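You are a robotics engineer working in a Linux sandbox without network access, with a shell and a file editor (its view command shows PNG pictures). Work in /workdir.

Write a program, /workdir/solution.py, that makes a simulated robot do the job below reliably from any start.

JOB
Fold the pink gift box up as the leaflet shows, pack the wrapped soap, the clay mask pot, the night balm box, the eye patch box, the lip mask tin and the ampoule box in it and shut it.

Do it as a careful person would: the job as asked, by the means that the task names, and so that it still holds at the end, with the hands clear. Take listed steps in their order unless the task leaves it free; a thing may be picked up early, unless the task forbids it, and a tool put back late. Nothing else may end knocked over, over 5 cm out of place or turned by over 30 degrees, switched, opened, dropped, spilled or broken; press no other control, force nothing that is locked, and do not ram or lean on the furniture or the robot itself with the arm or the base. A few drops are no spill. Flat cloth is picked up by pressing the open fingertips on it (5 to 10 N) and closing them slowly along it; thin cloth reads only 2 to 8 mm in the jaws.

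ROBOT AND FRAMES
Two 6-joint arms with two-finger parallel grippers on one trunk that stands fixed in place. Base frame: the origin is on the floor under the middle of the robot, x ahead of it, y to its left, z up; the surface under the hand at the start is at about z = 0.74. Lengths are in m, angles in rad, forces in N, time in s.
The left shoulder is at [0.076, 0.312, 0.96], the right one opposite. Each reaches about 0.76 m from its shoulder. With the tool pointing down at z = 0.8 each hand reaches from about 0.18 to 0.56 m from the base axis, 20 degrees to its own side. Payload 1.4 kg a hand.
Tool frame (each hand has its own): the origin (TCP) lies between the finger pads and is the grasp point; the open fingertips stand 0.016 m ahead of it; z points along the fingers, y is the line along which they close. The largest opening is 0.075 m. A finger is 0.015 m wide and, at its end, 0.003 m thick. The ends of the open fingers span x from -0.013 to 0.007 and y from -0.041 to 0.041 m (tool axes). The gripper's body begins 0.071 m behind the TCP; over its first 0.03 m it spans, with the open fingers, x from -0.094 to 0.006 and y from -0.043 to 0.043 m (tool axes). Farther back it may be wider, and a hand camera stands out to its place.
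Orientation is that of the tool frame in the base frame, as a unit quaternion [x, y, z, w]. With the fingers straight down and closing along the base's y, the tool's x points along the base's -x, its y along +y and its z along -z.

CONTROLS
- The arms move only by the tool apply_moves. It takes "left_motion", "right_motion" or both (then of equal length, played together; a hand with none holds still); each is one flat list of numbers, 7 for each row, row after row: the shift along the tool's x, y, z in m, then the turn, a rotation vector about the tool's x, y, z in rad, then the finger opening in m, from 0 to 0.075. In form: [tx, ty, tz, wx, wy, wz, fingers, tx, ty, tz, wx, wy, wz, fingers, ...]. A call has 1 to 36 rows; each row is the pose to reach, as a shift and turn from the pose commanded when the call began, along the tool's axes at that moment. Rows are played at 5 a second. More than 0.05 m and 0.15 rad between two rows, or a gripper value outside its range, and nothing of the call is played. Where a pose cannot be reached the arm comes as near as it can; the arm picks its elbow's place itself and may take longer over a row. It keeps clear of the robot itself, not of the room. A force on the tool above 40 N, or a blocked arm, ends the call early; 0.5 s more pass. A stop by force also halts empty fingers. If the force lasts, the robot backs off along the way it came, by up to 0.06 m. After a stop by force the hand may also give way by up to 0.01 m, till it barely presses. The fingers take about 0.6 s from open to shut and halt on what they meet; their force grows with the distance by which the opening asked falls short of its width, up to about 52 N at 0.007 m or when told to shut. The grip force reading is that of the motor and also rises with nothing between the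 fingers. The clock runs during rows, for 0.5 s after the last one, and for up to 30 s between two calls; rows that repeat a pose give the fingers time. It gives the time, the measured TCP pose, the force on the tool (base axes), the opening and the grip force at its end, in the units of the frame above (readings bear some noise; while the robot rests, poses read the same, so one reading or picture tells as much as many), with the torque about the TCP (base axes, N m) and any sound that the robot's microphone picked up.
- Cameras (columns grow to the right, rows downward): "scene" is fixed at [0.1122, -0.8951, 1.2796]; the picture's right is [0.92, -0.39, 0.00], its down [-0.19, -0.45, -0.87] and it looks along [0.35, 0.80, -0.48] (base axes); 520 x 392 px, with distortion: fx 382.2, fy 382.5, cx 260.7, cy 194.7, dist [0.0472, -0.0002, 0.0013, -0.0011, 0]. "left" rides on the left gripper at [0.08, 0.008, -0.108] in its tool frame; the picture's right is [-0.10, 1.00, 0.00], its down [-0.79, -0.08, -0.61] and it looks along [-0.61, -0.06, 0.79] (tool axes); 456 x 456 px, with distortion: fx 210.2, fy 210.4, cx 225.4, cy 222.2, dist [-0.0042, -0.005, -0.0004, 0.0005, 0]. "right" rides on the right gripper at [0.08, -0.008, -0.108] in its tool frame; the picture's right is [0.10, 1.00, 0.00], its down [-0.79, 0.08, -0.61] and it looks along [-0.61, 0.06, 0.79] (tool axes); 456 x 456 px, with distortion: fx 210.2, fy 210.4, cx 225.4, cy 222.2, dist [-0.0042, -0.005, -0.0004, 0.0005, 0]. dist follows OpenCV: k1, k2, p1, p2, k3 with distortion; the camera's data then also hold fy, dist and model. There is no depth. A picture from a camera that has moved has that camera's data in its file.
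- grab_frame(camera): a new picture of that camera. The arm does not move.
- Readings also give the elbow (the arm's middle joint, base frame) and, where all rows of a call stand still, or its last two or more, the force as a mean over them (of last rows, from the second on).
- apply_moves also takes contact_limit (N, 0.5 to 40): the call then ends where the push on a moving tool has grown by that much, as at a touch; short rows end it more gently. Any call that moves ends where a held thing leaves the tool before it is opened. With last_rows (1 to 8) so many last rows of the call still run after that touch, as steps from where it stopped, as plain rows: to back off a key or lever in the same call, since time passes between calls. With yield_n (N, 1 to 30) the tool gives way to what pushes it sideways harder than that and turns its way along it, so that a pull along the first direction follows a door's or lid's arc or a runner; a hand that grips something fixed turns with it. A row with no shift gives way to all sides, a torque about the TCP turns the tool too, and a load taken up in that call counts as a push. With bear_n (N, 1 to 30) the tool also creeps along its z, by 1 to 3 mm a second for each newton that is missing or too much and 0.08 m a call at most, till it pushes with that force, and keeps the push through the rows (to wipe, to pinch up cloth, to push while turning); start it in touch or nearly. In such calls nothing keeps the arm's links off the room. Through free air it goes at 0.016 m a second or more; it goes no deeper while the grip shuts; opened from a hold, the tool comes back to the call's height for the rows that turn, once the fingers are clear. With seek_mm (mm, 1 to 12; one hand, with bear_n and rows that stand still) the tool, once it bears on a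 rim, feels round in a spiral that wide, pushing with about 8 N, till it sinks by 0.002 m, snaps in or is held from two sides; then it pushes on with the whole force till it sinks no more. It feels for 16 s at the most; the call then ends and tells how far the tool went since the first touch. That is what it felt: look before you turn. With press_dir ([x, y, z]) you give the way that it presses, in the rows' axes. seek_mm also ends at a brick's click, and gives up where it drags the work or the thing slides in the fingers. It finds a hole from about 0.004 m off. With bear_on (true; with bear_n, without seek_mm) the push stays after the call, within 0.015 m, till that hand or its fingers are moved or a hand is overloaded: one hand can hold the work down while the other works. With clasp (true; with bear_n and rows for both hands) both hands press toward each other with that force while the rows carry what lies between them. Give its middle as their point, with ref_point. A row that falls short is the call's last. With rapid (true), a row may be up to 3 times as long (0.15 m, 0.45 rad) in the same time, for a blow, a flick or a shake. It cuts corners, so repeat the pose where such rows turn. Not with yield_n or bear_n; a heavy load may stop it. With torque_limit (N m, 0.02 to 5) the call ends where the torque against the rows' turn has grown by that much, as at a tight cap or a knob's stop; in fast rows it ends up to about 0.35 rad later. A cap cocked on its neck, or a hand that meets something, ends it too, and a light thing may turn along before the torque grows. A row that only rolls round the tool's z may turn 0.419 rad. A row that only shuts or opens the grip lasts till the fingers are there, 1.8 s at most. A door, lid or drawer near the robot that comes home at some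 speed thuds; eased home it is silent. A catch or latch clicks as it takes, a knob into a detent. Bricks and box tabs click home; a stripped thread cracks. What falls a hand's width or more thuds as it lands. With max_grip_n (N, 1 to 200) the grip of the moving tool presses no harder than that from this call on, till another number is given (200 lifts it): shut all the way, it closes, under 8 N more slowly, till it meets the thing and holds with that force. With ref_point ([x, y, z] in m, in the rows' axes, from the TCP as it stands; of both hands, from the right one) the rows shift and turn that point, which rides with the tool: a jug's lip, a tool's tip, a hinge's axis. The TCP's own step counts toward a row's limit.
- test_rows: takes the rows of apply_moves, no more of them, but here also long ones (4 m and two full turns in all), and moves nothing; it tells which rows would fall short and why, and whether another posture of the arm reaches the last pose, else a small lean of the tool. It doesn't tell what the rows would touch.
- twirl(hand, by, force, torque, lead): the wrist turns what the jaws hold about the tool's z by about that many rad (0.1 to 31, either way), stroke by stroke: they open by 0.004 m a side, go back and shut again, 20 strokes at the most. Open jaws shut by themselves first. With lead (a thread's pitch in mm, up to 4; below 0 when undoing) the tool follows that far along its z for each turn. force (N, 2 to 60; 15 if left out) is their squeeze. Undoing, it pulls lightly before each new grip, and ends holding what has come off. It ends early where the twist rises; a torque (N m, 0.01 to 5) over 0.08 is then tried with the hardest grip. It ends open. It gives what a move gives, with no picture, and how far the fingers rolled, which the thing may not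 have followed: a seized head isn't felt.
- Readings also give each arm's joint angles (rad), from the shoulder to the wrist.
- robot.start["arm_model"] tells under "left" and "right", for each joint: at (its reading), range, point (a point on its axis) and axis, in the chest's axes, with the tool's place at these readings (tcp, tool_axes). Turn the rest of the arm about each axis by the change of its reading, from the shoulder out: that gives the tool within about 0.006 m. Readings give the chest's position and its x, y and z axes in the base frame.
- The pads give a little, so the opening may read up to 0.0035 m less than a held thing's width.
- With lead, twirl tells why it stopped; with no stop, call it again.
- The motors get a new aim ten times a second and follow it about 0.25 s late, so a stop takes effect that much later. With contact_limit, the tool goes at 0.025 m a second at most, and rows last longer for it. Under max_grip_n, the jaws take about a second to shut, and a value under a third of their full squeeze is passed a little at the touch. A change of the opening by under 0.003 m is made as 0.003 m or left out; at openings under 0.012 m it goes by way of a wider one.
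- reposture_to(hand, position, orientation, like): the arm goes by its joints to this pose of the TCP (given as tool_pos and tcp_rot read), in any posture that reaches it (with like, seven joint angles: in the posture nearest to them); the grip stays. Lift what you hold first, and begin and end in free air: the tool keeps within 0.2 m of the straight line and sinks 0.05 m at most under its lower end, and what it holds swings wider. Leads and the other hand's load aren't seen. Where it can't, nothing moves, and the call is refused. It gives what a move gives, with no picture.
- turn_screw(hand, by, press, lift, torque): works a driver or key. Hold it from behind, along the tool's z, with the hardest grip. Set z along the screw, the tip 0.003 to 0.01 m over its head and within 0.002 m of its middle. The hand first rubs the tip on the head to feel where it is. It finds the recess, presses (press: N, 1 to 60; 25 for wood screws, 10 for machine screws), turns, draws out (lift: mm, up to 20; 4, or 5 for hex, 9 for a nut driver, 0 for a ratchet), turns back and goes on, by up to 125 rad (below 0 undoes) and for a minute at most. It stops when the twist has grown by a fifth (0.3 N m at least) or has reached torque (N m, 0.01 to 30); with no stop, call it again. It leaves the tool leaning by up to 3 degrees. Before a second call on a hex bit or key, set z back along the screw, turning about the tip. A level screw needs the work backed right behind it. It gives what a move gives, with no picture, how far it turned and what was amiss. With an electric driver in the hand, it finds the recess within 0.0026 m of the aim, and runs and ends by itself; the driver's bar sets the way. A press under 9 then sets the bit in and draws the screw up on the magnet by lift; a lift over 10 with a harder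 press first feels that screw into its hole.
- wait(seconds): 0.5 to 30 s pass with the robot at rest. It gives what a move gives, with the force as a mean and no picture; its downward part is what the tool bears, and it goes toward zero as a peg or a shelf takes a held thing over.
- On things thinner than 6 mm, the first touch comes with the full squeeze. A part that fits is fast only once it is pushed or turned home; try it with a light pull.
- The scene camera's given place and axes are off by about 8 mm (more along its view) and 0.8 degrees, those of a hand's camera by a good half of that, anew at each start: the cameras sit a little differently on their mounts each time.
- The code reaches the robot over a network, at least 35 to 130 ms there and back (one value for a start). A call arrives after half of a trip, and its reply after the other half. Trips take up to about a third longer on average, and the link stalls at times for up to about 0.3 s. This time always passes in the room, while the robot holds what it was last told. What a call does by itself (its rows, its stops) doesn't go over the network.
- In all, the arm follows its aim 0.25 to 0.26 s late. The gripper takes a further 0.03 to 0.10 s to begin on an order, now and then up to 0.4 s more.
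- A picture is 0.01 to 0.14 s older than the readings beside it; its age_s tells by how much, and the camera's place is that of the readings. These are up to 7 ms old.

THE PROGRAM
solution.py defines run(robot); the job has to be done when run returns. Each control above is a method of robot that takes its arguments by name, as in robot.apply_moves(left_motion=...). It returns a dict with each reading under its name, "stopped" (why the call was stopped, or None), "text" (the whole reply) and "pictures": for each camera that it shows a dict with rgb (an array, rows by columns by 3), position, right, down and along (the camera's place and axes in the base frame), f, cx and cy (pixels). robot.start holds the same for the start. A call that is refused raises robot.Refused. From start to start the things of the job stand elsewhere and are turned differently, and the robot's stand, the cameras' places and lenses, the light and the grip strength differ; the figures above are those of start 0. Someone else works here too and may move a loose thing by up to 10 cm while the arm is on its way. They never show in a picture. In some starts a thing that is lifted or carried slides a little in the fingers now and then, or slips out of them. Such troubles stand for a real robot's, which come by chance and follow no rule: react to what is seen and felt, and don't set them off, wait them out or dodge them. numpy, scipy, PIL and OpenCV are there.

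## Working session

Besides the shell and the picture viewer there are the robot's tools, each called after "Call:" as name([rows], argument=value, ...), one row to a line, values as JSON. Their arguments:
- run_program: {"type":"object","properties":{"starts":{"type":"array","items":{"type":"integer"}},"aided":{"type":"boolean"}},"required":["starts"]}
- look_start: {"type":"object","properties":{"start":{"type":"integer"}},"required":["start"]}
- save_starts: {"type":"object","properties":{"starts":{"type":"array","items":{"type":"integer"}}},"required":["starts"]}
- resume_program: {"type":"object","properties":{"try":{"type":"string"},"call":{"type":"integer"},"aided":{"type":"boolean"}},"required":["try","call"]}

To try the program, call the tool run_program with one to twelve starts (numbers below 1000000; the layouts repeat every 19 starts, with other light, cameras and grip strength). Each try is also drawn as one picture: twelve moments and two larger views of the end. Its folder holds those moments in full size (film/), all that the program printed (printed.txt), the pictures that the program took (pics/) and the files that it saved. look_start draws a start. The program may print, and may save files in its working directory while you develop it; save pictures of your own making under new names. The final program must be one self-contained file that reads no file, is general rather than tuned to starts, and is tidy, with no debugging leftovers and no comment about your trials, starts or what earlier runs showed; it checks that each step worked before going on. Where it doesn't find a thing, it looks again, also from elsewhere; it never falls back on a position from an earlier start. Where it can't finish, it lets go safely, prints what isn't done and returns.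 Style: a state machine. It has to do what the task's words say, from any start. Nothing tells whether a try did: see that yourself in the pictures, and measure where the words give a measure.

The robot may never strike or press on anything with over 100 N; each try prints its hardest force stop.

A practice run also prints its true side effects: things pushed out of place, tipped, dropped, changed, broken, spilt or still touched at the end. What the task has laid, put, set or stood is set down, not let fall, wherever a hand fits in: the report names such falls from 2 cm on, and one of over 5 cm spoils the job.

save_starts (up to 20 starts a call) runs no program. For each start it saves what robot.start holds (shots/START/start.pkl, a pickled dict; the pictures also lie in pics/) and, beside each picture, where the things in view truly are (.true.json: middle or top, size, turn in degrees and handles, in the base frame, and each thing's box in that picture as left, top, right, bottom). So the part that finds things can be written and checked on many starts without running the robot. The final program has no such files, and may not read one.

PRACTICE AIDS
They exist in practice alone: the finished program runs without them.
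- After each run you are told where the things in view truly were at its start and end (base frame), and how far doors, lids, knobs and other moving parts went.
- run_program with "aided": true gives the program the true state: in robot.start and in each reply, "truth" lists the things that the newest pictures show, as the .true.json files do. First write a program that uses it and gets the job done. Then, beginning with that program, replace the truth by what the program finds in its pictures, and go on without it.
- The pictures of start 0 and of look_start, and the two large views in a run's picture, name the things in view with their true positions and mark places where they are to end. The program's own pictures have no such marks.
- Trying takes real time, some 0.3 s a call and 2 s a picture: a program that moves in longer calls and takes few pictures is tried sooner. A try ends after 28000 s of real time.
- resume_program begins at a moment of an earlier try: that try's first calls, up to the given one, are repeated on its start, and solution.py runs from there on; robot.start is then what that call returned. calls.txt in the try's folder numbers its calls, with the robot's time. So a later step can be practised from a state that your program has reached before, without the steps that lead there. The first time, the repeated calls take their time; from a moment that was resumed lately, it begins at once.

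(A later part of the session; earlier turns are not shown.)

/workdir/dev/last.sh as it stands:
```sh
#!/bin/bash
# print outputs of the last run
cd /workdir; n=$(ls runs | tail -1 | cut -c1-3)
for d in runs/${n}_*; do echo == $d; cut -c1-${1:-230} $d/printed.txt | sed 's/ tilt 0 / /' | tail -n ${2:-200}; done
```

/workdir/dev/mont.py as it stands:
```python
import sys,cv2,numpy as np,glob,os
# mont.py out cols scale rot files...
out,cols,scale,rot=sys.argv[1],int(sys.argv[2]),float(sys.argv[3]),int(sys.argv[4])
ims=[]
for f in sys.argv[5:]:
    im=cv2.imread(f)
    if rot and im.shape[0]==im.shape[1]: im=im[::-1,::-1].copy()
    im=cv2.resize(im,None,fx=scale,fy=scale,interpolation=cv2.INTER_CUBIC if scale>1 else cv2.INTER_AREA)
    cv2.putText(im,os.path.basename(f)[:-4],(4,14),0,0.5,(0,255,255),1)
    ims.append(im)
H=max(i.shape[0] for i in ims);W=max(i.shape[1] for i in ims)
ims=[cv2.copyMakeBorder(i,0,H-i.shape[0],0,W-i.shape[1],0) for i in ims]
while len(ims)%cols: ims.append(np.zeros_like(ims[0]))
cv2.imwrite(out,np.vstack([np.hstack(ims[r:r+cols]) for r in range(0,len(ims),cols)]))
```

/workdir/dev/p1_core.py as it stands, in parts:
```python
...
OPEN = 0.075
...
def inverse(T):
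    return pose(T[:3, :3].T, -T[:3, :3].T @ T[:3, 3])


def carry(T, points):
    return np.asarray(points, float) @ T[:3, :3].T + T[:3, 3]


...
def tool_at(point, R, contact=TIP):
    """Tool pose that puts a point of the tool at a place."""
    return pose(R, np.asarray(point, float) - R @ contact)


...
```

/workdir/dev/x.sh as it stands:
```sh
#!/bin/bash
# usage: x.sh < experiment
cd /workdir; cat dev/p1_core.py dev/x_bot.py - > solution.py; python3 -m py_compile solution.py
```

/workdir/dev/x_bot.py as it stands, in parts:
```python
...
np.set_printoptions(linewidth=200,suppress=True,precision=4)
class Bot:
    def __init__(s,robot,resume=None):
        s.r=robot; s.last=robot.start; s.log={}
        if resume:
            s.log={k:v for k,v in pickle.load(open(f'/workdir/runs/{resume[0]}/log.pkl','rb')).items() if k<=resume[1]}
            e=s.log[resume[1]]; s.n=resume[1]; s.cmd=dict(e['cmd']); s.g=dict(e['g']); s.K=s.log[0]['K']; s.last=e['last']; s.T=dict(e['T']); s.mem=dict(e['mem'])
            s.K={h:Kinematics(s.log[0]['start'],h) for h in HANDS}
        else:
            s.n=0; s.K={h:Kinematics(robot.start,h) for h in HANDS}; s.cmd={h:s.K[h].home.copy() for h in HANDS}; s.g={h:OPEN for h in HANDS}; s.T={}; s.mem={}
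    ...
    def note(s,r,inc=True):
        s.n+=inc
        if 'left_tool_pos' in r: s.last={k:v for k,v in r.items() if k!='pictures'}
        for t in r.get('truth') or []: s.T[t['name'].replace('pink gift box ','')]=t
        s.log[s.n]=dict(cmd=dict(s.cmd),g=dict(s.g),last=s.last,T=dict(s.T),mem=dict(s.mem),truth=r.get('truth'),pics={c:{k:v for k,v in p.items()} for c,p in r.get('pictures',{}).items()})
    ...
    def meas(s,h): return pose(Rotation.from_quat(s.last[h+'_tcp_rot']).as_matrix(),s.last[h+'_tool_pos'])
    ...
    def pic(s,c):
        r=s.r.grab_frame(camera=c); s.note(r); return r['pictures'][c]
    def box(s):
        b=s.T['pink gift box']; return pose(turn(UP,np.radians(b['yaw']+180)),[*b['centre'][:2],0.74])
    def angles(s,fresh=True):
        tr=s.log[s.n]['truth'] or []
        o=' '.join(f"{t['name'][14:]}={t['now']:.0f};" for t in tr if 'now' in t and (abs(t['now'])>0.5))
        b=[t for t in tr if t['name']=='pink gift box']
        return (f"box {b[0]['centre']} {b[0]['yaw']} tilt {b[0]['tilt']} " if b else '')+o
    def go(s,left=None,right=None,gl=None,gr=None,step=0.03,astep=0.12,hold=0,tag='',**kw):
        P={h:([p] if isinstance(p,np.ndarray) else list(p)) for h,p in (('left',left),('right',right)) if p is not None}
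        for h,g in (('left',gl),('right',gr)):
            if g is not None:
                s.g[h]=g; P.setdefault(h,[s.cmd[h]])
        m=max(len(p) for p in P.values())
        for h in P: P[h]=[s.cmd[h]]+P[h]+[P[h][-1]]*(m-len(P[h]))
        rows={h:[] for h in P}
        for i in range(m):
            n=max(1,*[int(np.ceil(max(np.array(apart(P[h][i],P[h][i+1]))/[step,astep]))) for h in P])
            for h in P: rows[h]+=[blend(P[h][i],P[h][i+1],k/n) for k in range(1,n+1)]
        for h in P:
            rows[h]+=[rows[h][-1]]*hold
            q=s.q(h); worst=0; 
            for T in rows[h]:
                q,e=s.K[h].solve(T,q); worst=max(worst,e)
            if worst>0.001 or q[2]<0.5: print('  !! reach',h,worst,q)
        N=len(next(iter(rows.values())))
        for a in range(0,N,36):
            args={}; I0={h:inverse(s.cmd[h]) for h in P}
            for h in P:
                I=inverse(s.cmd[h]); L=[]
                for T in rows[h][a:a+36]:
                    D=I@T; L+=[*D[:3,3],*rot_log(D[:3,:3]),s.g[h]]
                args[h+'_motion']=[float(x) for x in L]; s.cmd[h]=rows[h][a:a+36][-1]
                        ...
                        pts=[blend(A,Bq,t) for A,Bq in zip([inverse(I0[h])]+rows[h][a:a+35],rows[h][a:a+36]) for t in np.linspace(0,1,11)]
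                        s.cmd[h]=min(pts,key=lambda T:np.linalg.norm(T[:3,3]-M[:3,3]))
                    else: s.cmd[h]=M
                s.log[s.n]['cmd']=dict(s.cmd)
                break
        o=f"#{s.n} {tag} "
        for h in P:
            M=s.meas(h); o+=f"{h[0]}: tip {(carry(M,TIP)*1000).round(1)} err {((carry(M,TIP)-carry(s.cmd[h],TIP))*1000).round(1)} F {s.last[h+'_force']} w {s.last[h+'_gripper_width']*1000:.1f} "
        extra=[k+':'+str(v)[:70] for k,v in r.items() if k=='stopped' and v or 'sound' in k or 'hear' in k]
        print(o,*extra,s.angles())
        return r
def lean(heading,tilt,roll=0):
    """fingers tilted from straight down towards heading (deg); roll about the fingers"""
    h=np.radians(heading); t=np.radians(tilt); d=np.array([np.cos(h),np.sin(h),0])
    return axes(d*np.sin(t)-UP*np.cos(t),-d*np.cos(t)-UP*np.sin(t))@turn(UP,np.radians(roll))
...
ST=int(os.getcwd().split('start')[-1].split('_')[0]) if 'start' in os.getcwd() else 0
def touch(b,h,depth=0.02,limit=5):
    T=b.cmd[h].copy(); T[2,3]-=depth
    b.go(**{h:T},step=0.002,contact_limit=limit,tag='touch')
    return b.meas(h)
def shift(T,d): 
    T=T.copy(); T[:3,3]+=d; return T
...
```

```bash
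cd /workdir; dev/last.sh
```

```text
== runs/007_start0
#1  l: tip [ 448.3 -142.8  843.3] err [-0.4 -2.8  3.3] F [-6.7, 7.5, -0.6] w 0.0 r: tip [ 299.1 -232.1  855.5] err [-3.   0.4 -1. ] F [2.1, -0.2, 1.4] w 74.9  box [0.423, -0.202, 0.741] -176.0 
#2  l: tip [ 446.  -140.2  753.9] err [-2.7 -0.1  1.9] F [0.6, -0.1, 2.6] w 0.0 r: tip [ 299.6 -231.8  768.4] err [-2.6  0.7 -0.1] F [-0.5, 0.2, 2.7] w 74.9  box [0.423, -0.202, 0.741] -176.0 
#3 touch l: tip [ 447.5 -140.6  742.7] err [-1.3 -0.5  0. ] F [0.7, -0.2, 1.3] w 0.0  stopped:stopped in row 9 (left hand): the force on the tool changed by as much box [0.423, -0.202, 0.741] -176.0 
#4  l: tip [ 447.2 -140.6  740.8] err [-1.5 -0.5  6.1] F [-5.5, 4.9, 9.8] w 0.0  box [0.423, -0.203, 0.741] -176.0 
#5 touch r: tip [ 297.1 -231.1  757.2] err [-5.   1.4 -0. ] F [-1.0, -3.8, 4.9] w 74.9  stopped:stopped in row 8 (right hand): the force on the tool changed by as muc box [0.424, -0.203, 0.741] -176.0 
table at [ 0.2614 -0.232   0.7414]
#6  r: tip [ 312.5 -229.7  756.7] err [-9.7  1.4 -1.2] F [-9.5, -4.1, 21.6] w 74.9  box [0.424, -0.203, 0.741] -176.0 right back ear=1;
[-148.1071  -18.3409    1.3872]
#9  r: tip [ 315.6 -229.6  759.4] err [-6.6  1.5 -2.1] F [0.7, -0.9, -3.1] w 74.9  box [0.424, -0.203, 0.741] -176.0 right back ear=1;
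[-144.8289  -18.5629    3.9059]
#10  r: tip [ 321.  -228.5  766. ] err [-1.8  2.5  0.8] F [-0.5, -1.1, -3.9] w 74.9  box [0.424, -0.203, 0.741] -176.0 right back ear=1;
[-139.0649  -17.8143    9.6384]
#11  r: tip [ 322.1 -228.8  769.3] err [-1.5  2.2  0.5] F [0.0, 0.1, -3.7] w 74.9  box [0.424, -0.203, 0.741] -176.0 right back ear=1;
[-137.9952  -18.1395   12.9475]
#12  r: tip [ 322.9 -229.2  772.5] err [-1.8  1.7  0.2] F [0.0, -0.3, -4.8] w 74.9  box [0.424, -0.203, 0.741] -176.0 right back ear=1;
[-137.225   -18.5944   16.1475]
#15  r: tip [ 327.  -228.1  780. ] err [-0.7  2.6  1.1] F [0.5, -0.7, -3.7] w 74.9  box [0.424, -0.203, 0.741] -176.0 right back ear=1;
[-132.9662  -17.8352   23.5591]
#16  r: tip [ 333.8 -228.2  788.6] err [-0.6  2.1  1. ] F [0.0, 0.1, -2.9] w 74.9  box [0.424, -0.203, 0.741] -176.0 right back ear=1;
[-126.2143  -18.2956   32.1891]
#17  r: tip [ 342.1 -227.7  794.9] err [-1.   2.   0.6] F [0.5, -0.3, -3.5] w 74.9  box [0.424, -0.203, 0.741] -176.0 right back ear=1;
[-117.9063  -18.325    38.4982]
#18  r: tip [ 363.4 -225.6  801.6] err [-0.6  2.6  1.7] F [-4.3, 0.0, 1.7] w 74.9  box [0.424, -0.203, 0.741] -176.0 right back ear=1;
[-96.4263 -17.7175  45.119 ]
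#21  r: tip [ 379.7 -224.4  793.4] err [-5.2  2.3 -0.9] F [-3.5, 0.6, 1.2] w 74.9  box [0.424, -0.203, 0.741] -176.0 right back ear=1;
[-80.4028 -17.6799  37.6028]
#22  r: tip [ 312.3 -229.6  833.3] err [2.1 2.3 1.9] F [2.7, -0.6, -1.4] w 74.9  box [0.424, -0.203, 0.741] -176.0 right back ear=1;
box [0.424, -0.203, 0.741] -176.0 right back ear=1;
== runs/007_start18
#1  l: tip [ 281.6 -203.8  843.1] err [-1.3 -3.5  3.1] F [-2.3, 6.2, 0.1] w 0.0 r: tip [ 476.2 -267.   842.1] err [-1.8 -0.2  2.1] F [-6.4, -0.6, -0.5] w 0.0  box [0.317, -0.258, 0.741] -176.0 
#2  l: tip [ 281.1 -200.2  755.8] err [-1.8  0.   3.8] F [-0.3, -0.3, 1.7] w 0.0 r: tip [ 475.6 -268.2  754.1] err [-2.4 -1.4  2.1] F [-1.2, 0.4, 3.0] w 0.0  box [0.317, -0.258, 0.741] -176.0 
#3 touch l: tip [ 282.4 -201.3  737.2] err [-0.5 -1.1 -0. ] F [-3.1, 5.8, 1.2] w 0.0  stopped:stopped in row 11 (left hand): the force on the tool changed by as muc box [0.317, -0.259, 0.741] -176.0 
#4  l: tip [ 282.2 -201.   734.7] err [-0.7 -0.7  5.5] F [-3.9, 7.5, 8.9] w 0.0  box [0.317, -0.259, 0.741] -176.0 
#5 touch r: tip [ 475.3 -268.2  740.1] err [-2.7 -1.4 -0.1] F [6.3, 0.8, 1.6] w 0.0  stopped:stopped in row 11 (right hand): the force on the tool changed by as mu box [0.318, -0.26, 0.741] -176.0 
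table at [ 0.4733 -0.2683  0.7401]
#6  r: tip [ 472.4 -268.4  738.8] err [14.3 -0.2 -1.3] F [7.4, 0.8, 4.4] w 0.0  box [0.318, -0.26, 0.741] -176.0 
[152.2641 -21.1573  -1.2905]
#9  r: tip [ 471.9 -268.4  739.3] err [14.  -0.2 -4.4] F [7.6, 0.4, -0.7] w 0.0  box [0.318, -0.26, 0.741] -176.0 
[151.7654 -21.1255  -0.7904]
#10  r: tip [ 469.4 -269.   741.4] err [12.  -0.8 -6. ] F [6.3, 0.5, -2.9] w 0.0  box [0.317, -0.26, 0.741] -177.0 left side=1;
[149.2992 -21.5873   1.3187]
#11  r: tip [ 455.3 -270.5  746.1] err [-1.3 -2.2 -4.9] F [3.9, 1.0, -2.6] w 0.0  box [0.31, -0.261, 0.741] -178.0 
[135.1307 -22.0548   6.0974]
#12  r: tip [ 454.7 -270.3  748.4] err [-0.8 -1.9 -6.1] F [1.8, 0.4, -2.2] w 0.0  box [0.31, -0.261, 0.741] -178.0 
[134.5461 -21.8135   8.3974]
#15  r: tip [ 451.2 -270.5  756.2] err [-1.2 -1.9 -4.9] F [6.2, -0.1, -1.2] w 0.0  box [0.31, -0.261, 0.741] -178.0 
[131.0408 -21.7728  16.1974]
#16  r: tip [ 444.6 -270.6  765.2] err [-1.1 -1.5 -4.6] F [6.7, 0.7, -1.3] w 0.0  box [0.31, -0.261, 0.741] -178.0 
[124.4499 -21.4121  25.1974]
#17  r: tip [ 435.1 -271.6  771.8] err [-2.  -1.9 -4.7] F [5.7, 0.0, -1.7] w 0.0  box [0.31, -0.261, 0.741] -178.0 
[114.8394 -21.7444  31.8054]
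#18  r: tip [ 411.3 -273.2  778.3] err [-4.8 -2.1 -3.8] F [5.0, 1.1, -2.0] w 0.0  box [0.31, -0.261, 0.741] -178.0 
[ 91.0256 -21.6878  38.3265]
#21  r: tip [ 390.7 -274.   773.6] err [-4.5 -1.4 -2.9] F [5.0, 0.0, -1.6] w 0.0  box [0.31, -0.261, 0.741] -178.0 
[ 70.4199 -21.0534  33.6266]
#22  r: tip [ 471.5 -268.5  814.4] err [ 1.5 -1.1 -0.6] F [-6.5, -1.0, 0.5] w 0.0  box [0.31, -0.261, 0.741] -178.0 
box [0.31, -0.261, 0.741] -178.0 
== runs/007_start19
#1  l: tip [ 450.9 -141.3  843.4] err [ 2.1 -1.3  3.4] F [-6.2, 7.0, -0.9] w 0.0 r: tip [ 301.  -233.5  844.9] err [-4.6 -1.2  0.8] F [0.1, 0.5, 2.0] w 75.0  box [0.423, -0.202, 0.741] -176.0 
#2  l: tip [ 448.6 -139.9  755. ] err [-0.2  0.2  3. ] F [-0.5, -0.1, 1.3] w 0.0 r: tip [ 302.9 -234.4  755.5] err [-2.7 -2.1 -0.6] F [-0.6, -0.1, 2.6] w 75.0  box [0.423, -0.202, 0.741] -176.0 
#3 touch l: tip [ 449.  -139.7  742.6] err [0.3 0.3 0. ] F [-3.2, 2.9, 1.9] w 0.0  stopped:stopped in row 10 (left hand): the force on the tool changed by as muc box [0.423, -0.202, 0.741] -176.0 
#4  l: tip [ 448.3 -139.8  740.9] err [-0.5  0.3  6.4] F [-5.9, 6.8, 9.1] w 0.0  box [0.423, -0.202, 0.741] -176.0 
#5 touch r: tip [ 301.8 -233.9  743.7] err [-3.8 -1.7 -0. ] F [2.9, -0.9, 4.0] w 75.0  stopped:stopped in row 10 (right hand): the force on the tool changed by as mu box [0.423, -0.202, 0.741] -176.0 
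table at [ 0.2629 -0.235   0.7401]
#6  r: tip [ 314.4 -233.   742.2] err [-11.2  -2.1  -1.9] F [-5.4, -0.7, 4.5] w 75.0  box [0.424, -0.203, 0.741] -176.0 
[-149.4642  -21.7006   -0.3599]
#9  r: tip [ 319.5 -232.7  744.8] err [-6.3 -1.9 -3.1] F [0.6, -1.0, -3.5] w 75.0  box [0.429, -0.202, 0.741] -176.0 
[-144.314   -21.8219    1.4476]
#10  r: tip [ 324.6 -231.9  749.7] err [-1.6 -1.1 -1.8] F [-0.1, -0.2, -4.0] w 75.0  box [0.429, -0.203, 0.741] -176.0 
[-139.0396  -21.4318    5.7114]
#11  r: tip [ 325.  -231.9  752.4] err [-2.  -1.2 -2.6] F [-0.5, -0.5, -3.1] w 75.0  box [0.429, -0.203, 0.741] -176.0 
[-138.6406  -21.4597    8.4114]
#12  r: tip [ 326.3 -232.   755.8] err [-1.8 -1.3 -2.7] F [-0.4, 0.8, -3.3] w 75.0  box [0.429, -0.203, 0.741] -176.0 
[-137.3507  -21.6501   11.8114]
#15  r: tip [ 329.8 -231.6  763. ] err [-1.3 -1.2 -2.2] F [-0.4, -0.9, -2.2] w 75.0  box [0.429, -0.203, 0.741] -176.0 
[-133.8314  -21.4952   19.0114]
#16  r: tip [ 336.3 -231.2  772.1] err [-1.5 -1.2 -1.8] F [-0.2, 0.4, -2.8] w 75.0  box [0.429, -0.203, 0.741] -176.0 
[-127.3183  -21.4935   28.114 ]
#17  r: tip [ 345.9 -230.6  779.5] err [-0.6 -1.2 -1. ] F [-1.3, 1.0, -0.1] w 75.0  box [0.429, -0.203, 0.741] -176.0 
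[-117.683   -21.5094   35.3013]
#18  r: tip [ 367.4 -229.   785.1] err [-0.  -1.1 -1.1] F [-3.9, 0.0, 1.5] w 75.0  box [0.429, -0.203, 0.741] -176.0 
[-96.1238 -21.4131  40.9013]
#21  r: tip [ 388.3 -227.3  779.8] err [-0.1 -0.9 -0.7] F [-4.6, -0.9, 1.6] w 75.0  box [0.429, -0.203, 0.741] -176.0 
[-75.1561 -21.1751  35.6013]
#22  r: tip [ 315.4 -232.8  818.1] err [ 1.8 -1.1 -1. ] F [3.4, 0.8, -1.1] w 75.0  box [0.429, -0.203, 0.741] -176.0 
box [0.429, -0.203, 0.741] -176.0 
== runs/007_start37
  !! reach right 0.09347779243915234 [0.0777 1.1583 0.5926 1.5254 1.5688 0.0075]
#1  l: tip [ 275.5 -109.   856.6] err [-7.4 91.3 16.6] F [-2.3, 4.4, 0.2] w 0.0 r: tip [ 452.3 -244.6  861.4] err [-25.6  22.2  22. ] F [-9.1, -1.4, -1.1] w 0.0  box [0.317, -0.258, 0.741] -176.0 
  !! reach right 0.07288594630086434 [0.0777 1.3489 0.5831 1.4713 1.5688 0.0075]
#2  l: tip [ 268.3 -104.4  774.1] err [-14.6  95.8  22.1] F [2.8, -2.2, 11.5] w 0.0 r: tip [ 452.1 -242.2  776.9] err [-25.9  24.6  25.4] F [-1.1, 0.8, 1.8] w 0.0  box [0.317, -0.258, 0.741] -176.0 
#3 touch l: tip [ 267.4 -105.2  774.2] err [-15.5  95.1  22.2] F [0.5, -0.2, 3.8] w 0.0  stopped:stopped in row 4 (left hand): the force on the tool changed by as much box [0.317, -0.258, 0.741] -176.0 
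#4  l: tip [ 266.  -104.7  773.1] err [-16.9  95.5  29.1] F [4.9, -2.8, 16.1] w 0.0  box [0.317, -0.258, 0.741] -176.0 
#5 touch r: tip [ 452.4 -242.1  776.5] err [-25.5  24.7  25. ] F [-0.3, 0.8, 0.8] w 0.0  stopped:stopped in row 3 (right hand): the force on the tool changed by as muc box [0.317, -0.258, 0.741] -176.0 
table at [ 0.4505 -0.2422  0.7769]
#6  r: tip [ 430.2 -244.   787.6] err [-27.7  24.2  11.2] F [8.5, 0.2, -1.3] w 0.0  box [0.317, -0.258, 0.741] -176.0 
[111.9962   6.1026  48.0486]
#9  r: tip [ 431.6 -243.6  790.9] err [-26.3  24.6  10.8] F [4.5, 0.8, -2.7] w 0.0  box [0.317, -0.258, 0.741] -176.0 
[113.3464   6.4443  51.3036]
#10  r: tip [ 431.5 -243.8  793.8] err [-25.8  24.5  10.1] F [4.1, 0.5, -1.9] w 0.0  box [0.317, -0.258, 0.741] -176.0 
[113.2629   6.2504  54.1929]
#11  r: tip [ 430.2 -244.1  798.3] err [-26.4  24.2  11. ] F [4.7, 0.6, -0.2] w 0.0  box [0.317, -0.258, 0.741] -176.0 
[111.9451   6.0418  58.6929]
#12  r: tip [ 429.3 -243.   801.8] err [-26.2  25.4  11. ] F [3.1, -0.3, -1.1] w 0.0  box [0.317, -0.258, 0.741] -176.0 
[111.123    7.1558  62.1933]
#15  r: tip [ 426.4 -244.2  806.7] err [-26.   24.4   9.3] F [8.1, -0.1, -1.7] w 0.0  box [0.317, -0.258, 0.741] -176.0 
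[108.1462   6.1684  67.0934]
#16  r: tip [ 418.9 -244.8  815.4] err [-26.8  24.3   9.3] F [4.7, 0.2, -1.4] w 0.0  box [0.317, -0.258, 0.741] -176.0 
[100.6227   6.0856  75.7933]
#17  r: tip [ 408.9 -245.2  822.4] err [-28.1  24.5   9.6] F [7.6, 0.2, -0.4] w 0.0  box [0.317, -0.258, 0.741] -176.0 
[90.6252  6.3732 82.8267]
#18  r: tip [ 386.8 -246.4  828.5] err [-29.2  24.7  10.1] F [6.7, 1.5, -0.4] w 0.0  box [0.317, -0.258, 0.741] -176.0 
[68.5349  6.7132 88.9485]
#21  r: tip [ 365.9 -247.7  822.9] err [-29.2  24.9  10.2] F [5.8, -0.2, -0.5] w 0.0  box [0.317, -0.258, 0.741] -176.0 
[47.5939  6.843  83.349 ]
  !! reach right 0.017734537855227387 [0.0778 1.2187 0.5925 1.5359 1.5687 0.0076]
#22  r: tip [ 444.8 -241.5  829. ] err [-25.2  25.8  14.5] F [-7.5, -1.5, -0.2] w 0.0  box [0.317, -0.258, 0.741] -176.0 
box [0.317, -0.258, 0.741] -176.0 
== runs/007_start38
  !! reach right 0.008274900340516948 [ 0.1381 -0.9382  3.0543  0.3124  1.6147  1.6232]
#1  l: tip [ 449.7 -139.4  844.1] err [0.9 0.6 4.1] F [-4.7, 6.8, -0.7] w 0.0 r: tip [ 263.  -230.2  843.3] err [-3.9  4.8  3.3] F [-0.3, 1.4, 1.6] w 0.0  box [0.423, -0.202, 0.741] -176.0 
  !! reach right 0.11512172374991353 [ 0.1381  0.5352  3.0543 -1.3958  1.6147  1.6232]
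#2  l: tip [ 444.  -135.4  813.2] err [-4.7  4.6 61.2] F [-0.5, 0.5, 2.5] w 0.0 r: tip [ 263.6 -230.1  843.9] err [-3.3  4.8 91.9] F [0.5, 0.4, 2.4] w 0.0  box [0.423, -0.202, 0.741] -176.0 
#3 touch l: tip [ 446.8 -140.   793.6] err [-2.   0.1 61.6] F [0.2, 0.4, 2.1] w 0.0  box [0.423, -0.202, 0.741] -176.0 
#4  l: tip [ 446.6 -139.6  784.6] err [-2.1  0.5 60.6] F [-1.7, 2.3, 1.9] w 0.0  box [0.423, -0.202, 0.741] -176.0 
  !! reach right 0.11113524668682438 [ 0.1381  1.1168  3.0543 -1.5359  1.6148  1.6232]
#5 touch r: tip [ 264.  -230.   842.9] err [ -2.9   4.9 110.9] F [0.8, 0.3, 1.7] w 0.0  box [0.423, -0.202, 0.741] -176.0 
table at [ 0.2638 -0.228   0.8429]
  !! reach right 0.11469291007529696 [ 0.1261 -0.7374  3.0268  0.1548  1.607   1.614 ]
#7  r: tip [ 287.  -227.6  871.8] err [ 0.1  5.9 28.9] F [-1.6, -0.8, -2.6] w 0.0  box [0.423, -0.202, 0.741] -176.0 
[-137.5991  -14.0902  131.7575]
#10  r: tip [ 287.6 -226.7  875.2] err [ 0.5  6.9 28.7] F [-1.7, -2.0, -1.5] w 0.0  box [0.423, -0.202, 0.741] -176.0 
[-136.9198  -13.2052  135.1778]
#11  r: tip [ 288.4 -228.2  878.7] err [ 0.9  5.4 28.5] F [0.0, 1.1, -3.1] w 0.0  box [0.423, -0.202, 0.741] -176.0 
[-136.2135  -14.7233  138.6702]
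#12  r: tip [ 289.5 -227.6  882.2] err [ 1.2  5.9 28.5] F [0.2, 0.0, -3.6] w 0.0  box [0.423, -0.202, 0.741] -176.0 
[-135.0718  -14.1933  142.1738]
#13  r: tip [ 290.1 -226.9  886.2] err [ 0.7  6.5 29. ] F [0.1, -0.1, -2.5] w 0.0  box [0.423, -0.202, 0.741] -176.0 
[-134.4423  -13.5873  146.1742]
#16  r: tip [ 292.9 -226.7  893.8] err [ 0.4  6.5 29.9] F [-1.4, -0.5, -3.5] w 0.0  box [0.423, -0.202, 0.741] -176.0 
[-131.6352  -13.5831  153.7742]
#17  r: tip [ 299.3 -225.3  901.6] err [ 0.1  7.4 29. ] F [-1.7, -1.1, -2.7] w 0.0  box [0.423, -0.202, 0.741] -176.0 
[-125.1507  -12.6247  161.5778]
#18  r: tip [ 306.2 -224.6  906.4] err [-1.6  7.5 27.1] F [-2.0, -0.9, -2.8] w 0.0  box [0.423, -0.202, 0.741] -176.0 
[-118.1478  -12.4498  166.3678]
#19  r: tip [ 324.6 -222.8  908.3] err [-4.2  7.8 23.5] F [-3.4, 0.1, -1.8] w 0.0  box [0.423, -0.202, 0.741] -176.0 
[-99.7308 -11.9082 168.321 ]
#22  r: tip [ 346.2 -222.   903.5] err [-3.5  7.2 24.3] F [-3.3, -0.4, -1.4] w 0.0  box [0.423, -0.202, 0.741] -176.0 
[-78.1014 -12.5608 163.5282]
  !! reach right 0.04795093565928692 [ 0.1327 -0.705   3.0543  0.0047  1.6113  1.6191]
#23  r: tip [ 274.4 -230.9  844.2] err [-0.5  3.5 29.2] F [2.2, -0.6, 0.6] w 0.0  box [0.423, -0.202, 0.741] -176.0 
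box [0.423, -0.202, 0.741] -176.0 
```

```bash
cd /workdir
python3 - <<'EOF'
s=open('dev/x_bot.py').read()
s=s.replace("class Bot:","LOG=open('log.txt','w') if 'runs' in os.getcwd() else None\ndef say(*a): print(*a,file=LOG,flush=True)\nclass Bot:")
s=s.replace("print('  !! reach'","say('  !! reach'").replace("        print(o,*extra,s.angles())","        if tag is not None or extra: say(o,*extra,s.angles())").replace("hold=0,tag='',","hold=0,tag=None,")
s=s.replace("k+':'+str(v)[:70]","str(v)[:60]")
s=s.replace("""f"box {b[0]['centre']} {b[0]['yaw']} tilt {b[0]['tilt']} " if b""","""f"box {b[0]['centre']} {b[0]['yaw']} {b[0]['tilt'] or ''} " if b""").replace("{t['now']:.0f};","{t['now']:.1f};").replace(">0.5))",">0.15))")
s=s.replace("step=0.002,contact_limit=limit,tag='touch')","step=0.002,contact_limit=limit)").replace("if tag is not None or extra:","if tag is not None or (extra and 'contact_limit' not in kw):")
open('dev/x_bot.py','w').write(s)
EOF
sed -i 's/printed.txt/log.txt/' dev/last.sh
dev/x.sh <<'EOF'
def main(b):
    B=b.box(); P=lambda u,v,z: carry(B,np.array([u,v,z])/1000)
    RL=lean(-55,30,0)
    b.go(left=tool_at(P(30,60,100),RL),gl=0.0)
    b.go(left=tool_at(P(30,60,12),RL),hold=1)
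    touch(b,'left'); b.go(left=shift(b.cmd['left'],[0,0,-0.02]),step=0.005,tag='pin')
    b.pic('scene')
    k=ST//19
    pad=np.array([0.002,-0.039,0.016]); shut=np.array([0.002,0,0.016])
    V=[[(lean(4,5,90),pad,OPEN),(lean(4,15,90),pad,OPEN),(lean(4,25,90),pad,OPEN)],
       [(lean(4,15,90),shut,0),(lean(4,25,90),shut,0),(lean(4,25,0),shut,0)]][k]
    for RR,low,g in V:
        B=b.box(); say('--- variant',RR[:,2].round(2),g)
        b.go(right=tool_at(P(-158,-20,40),RR,low),gr=g)
        b.go(right=tool_at(P(-158,-20,10),RR,low),hold=1)
        M=touch(b,'right'); z0=(carry(M,low)[2]-0.74)*1000
        def st(u,z):
            b.go(right=tool_at(P(u,-20,z0+z),RR,low),step=0.002)
            say(u,z,(carry(inverse(B)@b.meas('right'),low)*1000).round(1),b.last['right_force'],b.angles())
        for u in (-158,-146,-138,-130): st(u,1.0)
        for z in (2,3,4,6,9): st(-130,z)
        b.pic('right')
        b.go(right=tool_at(P(-160,-20,20),RR,low))
EOF
```

```text
(no output)
```

Call:
run_program(starts=[0,19], aided=true)

```text
start 0: the program ran to its end; ended at 61 s after 47 calls; force stops 0; side effects: none; picture: runs/008_start0/film.png
truly, at the start (base frame, m): pink gift box middle [0.423, -0.202, 0.741], turned -176.0 degrees; wrapped soap middle [0.517, 0.177, 0.755], turned -103.0 degrees; pink gift box inside top [0.423, -0.203, 0.742], turned -176.0 degrees; clay mask pot middle [0.505, 0.088, 0.755], turned -86.0 degrees; night balm box middle [0.585, 0.077, 0.755], turned -104.0 degrees; eye patch box middle [0.438, 0.188, 0.754], turned -94.0 degrees; lip mask tin middle [0.426, 0.099, 0.753], turned -107.0 degrees; ampoule box middle [0.597, 0.166, 0.753], turned -95.0 degrees; pink gift box right front ear middle [0.294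, -0.11, 0.741], turned to -0.0 degrees (shut 90.0, open 0.0); pink gift box inner wall middle [0.411, -0.045, 0.741], turned to -0.0 degrees (shut 90.0, open 0.0); pink gift box wall top middle [0.414, -0.073, 0.741], turned to -0.0 degrees (shut 90.0, open 0.0); pink gift box front wall middle [0.416, -0.101, 0.741], turned to -0.0 degrees (shut 90.0, open 0.0); pink gift box right side middle [0.301, -0.211, 0.741], turned to 0.0 degrees (shut 90.0, open 0.0); pink gift box right back ear middle [0.309, -0.31, 0.741], turned to 0.0 degrees (shut 90.0, open 0.0); pink gift box left front ear middle [0.537, -0.092, 0.741], turned to -0.0 degrees (shut 90.0, open 0.0); pink gift box back wall middle [0.43, -0.302, 0.741], turned to -0.0 degrees (shut 90.0, open 0.0)
truly, at the end (base frame, m): pink gift box middle [0.443, -0.2, 0.741], turned -177.0 degrees; wrapped soap middle [0.517, 0.177, 0.755], turned -103.0 degrees; pink gift box inside top [0.443, -0.202, 0.742], turned -177.0 degrees; clay mask pot middle [0.505, 0.088, 0.755], turned -86.0 degrees; night balm box middle [0.585, 0.077, 0.755], turned -104.0 degrees; eye patch box middle [0.438, 0.188, 0.754], turned -94.0 degrees; lip mask tin middle [0.426, 0.099, 0.753], turned -107.0 degrees; ampoule box middle [0.597, 0.166, 0.753], turned -95.0 degrees; pink gift box right side middle [0.321, -0.206, 0.741], turned to -0.0 degrees (shut 90.0, open 0.0); pink gift box right back ear middle [0.326, -0.306, 0.742], turned to 1.3 degrees (shut 90.0, open 0.0); pink gift box inner wall middle [0.436, -0.044, 0.741], turned to -0.0 degrees (shut 90.0, open 0.0); pink gift box wall top middle [0.438, -0.071, 0.741], turned to -0.0 degrees (shut 90.0, open 0.0); pink gift box right front ear middle [0.317, -0.104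, 0.741], turned to 0.1 degrees (shut 90.0, open 0.0); pink gift box front wall middle [0.439, -0.1, 0.741], turned to -0.0 degrees (shut 90.0, open 0.0); pink gift box back wall middle [0.448, -0.301, 0.741], turned to -0.0 degrees (shut 90.0, open 0.0); goods tray middle [0.511, 0.132, 0.747], turned -98.0 degrees
truly, parts that move: pink gift box right front ear turns from 90 (shut) to 0 (open) degrees: -0 at the start, -0 to 0.1 on the way, 0.1 at the end; pink gift box inner wall turns from 90 (shut) to 0 (open) degrees: -0 at the start, -0 to -0 on the way, -0 at the end; pink gift box wall top turns from 90 (shut) to 0 (open) degrees: -0 at the start, -0 to -0 on the way, -0 at the end; pink gift box front wall turns from 90 (shut) to 0 (open) degrees: -0 at the start, -0 to -0 on the way, -0 at the end; pink gift box right side turns from 90 (shut) to 0 (open) degrees: 0 at the start, -0.1 to 0 on the way, -0 at the end; pink gift box right back ear turns from 90 (shut) to 0 (open) degrees: 0 at the start, 0 to 1.3 on the way, 1.3 at the end; pink gift box left front ear turns from 90 (shut) to 0 (open) degrees: -0 at the start, -0 to -0 on the way, -0 at the end; pink gift box back wall turns from 90 (shut) to 0 (open) degrees: -0 at the start, -0 to -0 on the way, -0 at the end

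start 19: the program ran to its end; ended at 59 s after 47 calls; force stops 0; side effects: gift box inner is still touched; picture: runs/008_start19/film.png
truly, at the start (base frame, m): pink gift box middle [0.423, -0.202, 0.741], turned -176.0 degrees; wrapped soap middle [0.517, 0.177, 0.755], turned -103.0 degrees; pink gift box inside top [0.423, -0.203, 0.742], turned -176.0 degrees; clay mask pot middle [0.505, 0.088, 0.755], turned -86.0 degrees; night balm box middle [0.585, 0.077, 0.755], turned -104.0 degrees; eye patch box middle [0.438, 0.188, 0.754], turned -94.0 degrees; lip mask tin middle [0.426, 0.099, 0.753], turned -107.0 degrees; ampoule box middle [0.597, 0.166, 0.753], turned -95.0 degrees; pink gift box right front ear middle [0.294, -0.11, 0.741], turned to -0.0 degrees (shut 90.0, open 0.0); pink gift box right side middle [0.301, -0.211, 0.741], turned to 0.0 degrees (shut 90.0, open 0.0); pink gift box wall top middle [0.414, -0.073, 0.741], turned to -0.0 degrees (shut 90.0, open 0.0); pink gift box front wall middle [0.416, -0.101, 0.741], turned to -0.0 degrees (shut 90.0, open 0.0); pink gift box inner wall middle [0.411, -0.045, 0.741], turned to -0.0 degrees (shut 90.0, open 0.0); pink gift box right back ear middle [0.309, -0.31, 0.741], turned to 0.0 degrees (shut 90.0, open 0.0); pink gift box back wall middle [0.43, -0.302, 0.741], turned to -0.0 degrees (shut 90.0, open 0.0); pink gift box left front ear middle [0.537, -0.092, 0.741], turned to -0.0 degrees (shut 90.0, open 0.0)
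truly, at the end (base frame, m): pink gift box middle [0.442, -0.197, 0.741], turned -175.0 degrees; wrapped soap middle [0.517, 0.177, 0.755], turned -103.0 degrees; pink gift box inside top [0.443, -0.198, 0.742], turned -175.0 degrees; clay mask pot middle [0.505, 0.088, 0.755], turned -86.0 degrees; night balm box middle [0.585, 0.077, 0.755], turned -104.0 degrees; eye patch box middle [0.438, 0.188, 0.754], turned -94.0 degrees; lip mask tin middle [0.426, 0.099, 0.753], turned -107.0 degrees; ampoule box middle [0.597, 0.166, 0.753], turned -95.0 degrees; pink gift box inner wall middle [0.43, -0.04, 0.741], turned to 0.0 degrees (shut 90.0, open 0.0); pink gift box wall top middle [0.432, -0.068, 0.741], turned to -0.0 degrees (shut 90.0, open 0.0); pink gift box front wall middle [0.434, -0.096, 0.741], turned to -0.0 degrees (shut 90.0, open 0.0); pink gift box right side middle [0.321, -0.207, 0.741], turned to -0.0 degrees (shut 90.0, open 0.0); pink gift box right back ear middle [0.329, -0.306, 0.741], turned to 0.7 degrees (shut 90.0, open 0.0); pink gift box right front ear middle [0.313, -0.106, 0.741], turned to 0.0 degrees (shut 90.0, open 0.0); pink gift box left front ear middle [0.556, -0.086, 0.741], turned to 0.0 degrees (shut 90.0, open 0.0); goods tray middle [0.511, 0.132, 0.747], turned -98.0 degrees
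truly, parts that move: pink gift box right front ear turns from 90 (shut) to 0 (open) degrees: -0 at the start, -0 to -0 on the way, 0 at the end; pink gift box right side turns from 90 (shut) to 0 (open) degrees: 0 at the start, -0.1 to 0 on the way, -0 at the end; pink gift box wall top turns from 90 (shut) to 0 (open) degrees: -0 at the start, -0 to -0 on the way, -0 at the end; pink gift box front wall turns from 90 (shut) to 0 (open) degrees: -0 at the start, -0 to -0 on the way, -0 at the end; pink gift box inner wall turns from 90 (shut) to 0 (open) degrees: -0 at the start, -0 to -0 on the way, 0 at the end; pink gift box right back ear turns from 90 (shut) to 0 (open) degrees: 0 at the start, 0 to 0.7 on the way, 0.7 at the end; pink gift box back wall turns from 90 (shut) to 0 (open) degrees: -0 at the start, -0 to -0 on the way, -0 at the end; pink gift box left front ear turns from 90 (shut) to 0 (open) degrees: -0 at the start, -0 to -0 on the way, 0 at the end
```

```bash
cd /workdir; dev/last.sh 150
```

```text
== runs/008_start0
#4 pin l: tip [375.7  34.8 754.9] err [-73.1 174.9  42.9] F [0.7, 0.6, 2.5] w 0.0  box [0.423, -0.202, 0.741] -176.0  
--- variant [ 0.09  0.01 -1.  ] 0.075
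-158 1.0 [-159.1  -19.5    0.4] [2.2, 1.4, -1.9] box [0.423, -0.202, 0.741] -176.0  
-146 1.0 [-145.   -19.4    1.4] [-2.4, -0.2, 1.5] box [0.429, -0.202, 0.741] -177.0  
-138 1.0 [-139.2  -19.6    1.7] [-2.5, 1.0, 4.8] box [0.433, -0.201, 0.741] -177.0  
-130 1.0 [-132.6  -19.7    1.6] [-3.1, 0.5, 4.1] box [0.434, -0.201, 0.741] -177.0  
-130 2 [-131.9  -19.5    2.2] [-2.1, 0.5, -0.2] box [0.434, -0.201, 0.741] -177.0  
-130 3 [-131.7  -19.7    2.4] [0.2, 0.8, -2.0] box [0.434, -0.201, 0.741] -177.0  
-130 4 [-130.3  -19.3    3.1] [0.4, 0.8, -3.2] box [0.434, -0.201, 0.741] -177.0  
-130 6 [-129.5  -19.6    5.2] [0.5, 0.4, -3.0] box [0.434, -0.201, 0.741] -177.0  
-130 9 [-129.8  -19.3    7.3] [0.9, 1.2, -3.2] box [0.434, -0.201, 0.741] -177.0  
--- variant [ 0.26  0.02 -0.97] 0.075
-158 1.0 [-159.6  -19.5    0.9] [2.9, 0.5, -2.8] box [0.434, -0.201, 0.741] -177.0  
-146 1.0 [-147.6  -18.9    2.2] [-3.9, -0.4, 2.8] box [0.434, -0.201, 0.741] -177.0  
-138 1.0 [-144.4  -19.5    1.8] [-4.5, -0.3, 9.5] box [0.437, -0.201, 0.741] -177.0  
-130 1.0 [-144.3  -19.1    1.8] [-7.1, -1.3, 12.9] box [0.437, -0.201, 0.741] -177.0  
-130 2 [-144.   -18.8    2.1] [-4.9, -1.4, 7.3] box [0.437, -0.201, 0.741] -177.0  
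-130 3 [-135.   -19.     3.4] [-2.7, 0.3, 0.6] box [0.439, -0.201, 0.741] -177.0  
-130 4 [-132.5  -19.     3.6] [1.0, 0.1, -1.5] box [0.439, -0.201, 0.741] -177.0  
-130 6 [-129.1  -18.9    6.2] [-0.2, -0.3, -1.9] box [0.439, -0.201, 0.741] -177.0  
-130 9 [-129.1  -18.2    8.5] [0.8, 0.0, -2.4] box [0.439, -0.201, 0.741] -177.0  
--- variant [ 0.42  0.03 -0.91] 0.075
-158 1.0 [-160.6  -18.4    2.6] [1.9, -0.9, -2.8] box [0.439, -0.201, 0.741] -177.0  
-146 1.0 [-147.7  -18.1    2.9] [-3.5, -0.3, 3.1] box [0.439, -0.201, 0.741] -177.0  
-138 1.0 [-147.   -17.9    2.4] [-8.0, -2.8, 17.9] box [0.44, -0.201, 0.741] -177.0  right back ear=0.2;
-130 1.0 [-147.   -17.5    1.5] [-12.0, -6.0, 30.8] box [0.44, -0.201, 0.741] -177.0  right back ear=1.3;
-130 2 [-146.8  -17.4    1.7] [-10.9, -7.0, 28.1] box [0.44, -0.201, 0.741] -177.0  right back ear=1.3;
-130 3 [-146.7  -17.5    2.5] [-7.7, -6.4, 19.4] box [0.44, -0.201, 0.741] -177.0  right back ear=1.3;
-130 4 [-140.1  -16.9    4.1] [-2.4, -0.9, 1.6] box [0.443, -0.2, 0.741] -177.0  right back ear=1.3;
-130 6 [-135.4  -18.     5.5] [0.8, -0.5, -3.3] box [0.443, -0.2, 0.741] -177.0  right back ear=1.3;
-130 9 [-131.9  -17.6   10. ] [0.0, -0.9, -3.5] box [0.443, -0.2, 0.741] -177.0  right back ear=1.3;
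== runs/008_start19
#4 pin l: tip [396.5 -16.4 740.6] err [-52.2 123.6  28.6] F [0.4, 0.2, 2.1] w 0.0  box [0.423, -0.202, 0.741] -176.0  
--- variant [ 0.26  0.02 -0.97] 0
-158 1.0 [-161.3  -19.6    1.3] [-0.4, -2.4, 1.9] box [0.423, -0.202, 0.741] -176.0  
-146 1.0 [-149.   -20.1    1.2] [-5.1, -1.4, 7.6] box [0.424, -0.202, 0.741] -176.0  
-138 1.0 [-149.1  -19.1    0.6] [-9.7, -4.6, 22.3] box [0.425, -0.202, 0.741] -176.0  
-130 1.0 [-149.9  -19.5   -0.9] [-12.5, -7.3, 32.7] box [0.425, -0.202, 0.741] -176.0  
-130 2 [-148.8  -19.3    0.4] [-10.3, -5.2, 26.4] box [0.425, -0.202, 0.741] -176.0  
-130 3 [-148.5  -19.3    0.8] [-6.2, -4.2, 14.4] box [0.425, -0.202, 0.741] -176.0  
-130 4 [-148.3  -19.4    1. ] [-6.2, -4.7, 10.4] box [0.425, -0.202, 0.741] -176.0  
-130 6 [-133.7  -18.7    6. ] [-0.4, -1.4, -2.4] box [0.433, -0.201, 0.741] -177.0  
-130 9 [-129.6  -18.9    9.5] [0.6, -1.1, -3.5] box [0.433, -0.201, 0.741] -177.0  
--- variant [ 0.42  0.03 -0.91] 0
-158 1.0 [-161.3  -18.8    3.9] [0.9, -0.8, -4.2] box [0.433, -0.201, 0.741] -177.0  
-146 1.0 [-148.5  -18.6    3.9] [-1.9, 0.6, 1.6] box [0.434, -0.201, 0.741] -177.0  
-138 1.0 [-141.8  -17.8    3.5] [-8.7, -2.6, 13.1] box [0.438, -0.198, 0.741] -177.0  
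-130 1.0 [-136.9  -15.9    3.1] [-12.2, -4.4, 20.8] box [0.442, -0.195, 0.741] -176.0  right back ear=0.7;
-130 2 [-136.6  -15.7    3.4] [-9.5, -3.6, 14.3] box [0.443, -0.195, 0.741] -176.0  right back ear=0.7;
-130 3 [-136.4  -15.6    4. ] [-3.4, -1.4, 1.5] box [0.443, -0.195, 0.741] -176.0  right back ear=0.7;
-130 4 [-135.5  -17.4    4.3] [0.1, 1.0, -3.0] box [0.443, -0.196, 0.741] -176.0  right back ear=0.7;
-130 6 [-132.5  -17.5    7.9] [1.3, -0.3, -4.5] box [0.443, -0.196, 0.741] -176.0  right back ear=0.7;
-130 9 [-132.8  -17.7   10.4] [0.5, 0.3, -4.7] box [0.443, -0.196, 0.741] -176.0  right back ear=0.7;
--- variant [ 0.42  0.03 -0.91] 0
-158 1.0 [-177.3  -32.5   58.8] [0.5, -0.4, -2.5] box [0.443, -0.197, 0.741] -175.0  right back ear=0.7;
-146 1.0 [-174.8  -41.5   55.7] [-3.0, 1.6, 0.6] box [0.443, -0.197, 0.741] -175.0  right back ear=0.7;
-138 1.0 [-170.8  -48.4   53.9] [-3.4, 1.3, 0.4] box [0.443, -0.197, 0.741] -175.0  right back ear=0.7;
-130 1.0 [-166.1  -54.1   52.2] [-2.1, 1.3, 0.1] box [0.442, -0.197, 0.741] -175.0  right back ear=0.7;
-130 2 [-165.2  -54.5   52.8] [0.0, 1.7, -3.0] box [0.442, -0.197, 0.741] -175.0  right back ear=0.7;
-130 3 [-163.8  -55.3   54.1] [0.0, 2.1, -3.0] box [0.442, -0.197, 0.741] -175.0  right back ear=0.7;
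-130 4 [-162.7  -55.7   55.6] [0.9, 1.4, -3.4] box [0.442, -0.197, 0.741] -175.0  right back ear=0.7;
-130 6 [-162.3  -56.5   57.7] [0.2, 1.2, -3.0] box [0.442, -0.197, 0.741] -175.0  right back ear=0.7;
-130 9 [-162.8  -57.8   60.8] [0.2, 1.1, -3.6] box [0.442, -0.197, 0.741] -175.0  right back ear=0.7;
```

```bash
cd /workdir; dev/x.sh <<'EOF'
def main(b):
    B=b.box(); P=lambda u,v,z: carry(B,np.array([u,v,z])/1000)
    RL=lean(-55,30,0)
    if ST==15:
        RR=lean(4,0,0)
        b.go(right=tool_at(P(-40,0,40),RR)); b.go(right=tool_at(P(-40,0,10),RR),hold=1); touch(b,'right')
        b.go(right=shift(b.cmd['right'],[0,0,-0.002])); b.go(right=shift(b.cmd['right'],[-0.055,0,0]),step=0.006); b.go(right=shift(b.cmd['right'],[0,0,0.04]),tag='dragged')
        B=b.box(); RR=lean(4,25,90); low=np.array([0.002,-0.039,0.016])
        b.go(left=tool_at(P(30,55,100),RL),right=tool_at(P(-165,-20,100),RR,low),gl=0.0,tag='')
        b.go(left=tool_at(P(30,55,12),RL),right=tool_at(P(-165,-20,-12),RR,low),hold=1,tag='')
        touch(b,'left'); b.go(left=shift(b.cmd['left'],[0,0,-0.012]),step=0.005,tag='pin')
        b.pic('scene'); b.pic('right')
        def arc(a,r=40):
            return tool_at(P(-96-r*np.cos(np.radians(a)),-20,r*np.sin(np.radians(a))),RR,low)
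        b.go(right=tool_at(P(-140,-20,-12),RR,low),step=0.005,tag='')
        for top in (30,60,90,120,150):
            for a in range(0,top+1,15): b.go(right=arc(a),step=0.005,tag=f'{a}' if a>top-30 else None)
            b.go(right=[arc(a) for a in range(top-15,-16,-15)],step=0.008,tag='back')
        b.note(b.r.wait(seconds=10)); say(b.angles()); b.pic('scene')
        return
    k=ST//19
    b.go(left=tool_at(P(30,60,100),RL),right=tool_at(P(0,-322,60),lean(4,0)),gl=0.0,tag='')
    b.go(left=tool_at(P(30,60,12),RL),hold=1)
    touch(b,'left'); b.go(left=shift(b.cmd['left'],[0,0,-0.02]),step=0.005,tag='pin')
    b.pic('right')
    pad=np.array([0.002,-0.039,0.016]); shut=np.array([0.002,0,0.016])
    V=[[(lean(94,t,90),pad,OPEN) for t in (5,15,25)],
       [(lean(94,t,90),shut,0) for t in (15,30,45)],
       [(lean(-86,-t,0),shut,0) for t in (0,15,30)]][k]
    for RR,low,g in V:
        B=b.box(); say('--- variant',RR[:,2].round(2),RR[:,0].round(2),g)
        b.go(right=tool_at(P(-20,-322,40),RR,low),gr=g)
        b.go(right=tool_at(P(-20,-322,10),RR,low),hold=1)
        M=touch(b,'right'); z0=(carry(M,low)[2]-0.74)*1000
        def st(v,z):
            b.go(right=tool_at(P(-20,v,z0+z),RR,low),step=0.002)
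            say(v,z,(carry(inverse(B)@b.meas('right'),low)*1000).round(1),b.last['right_force'],b.angles())
        for v in (-322,-310,-298): st(v,-0.5)
        for z in (1,2,3,4,6,9): st(-298,z)
        b.pic('right')
        b.go(right=tool_at(P(-20,-330,20),RR,low))
EOF
```

```text
(no output)
```

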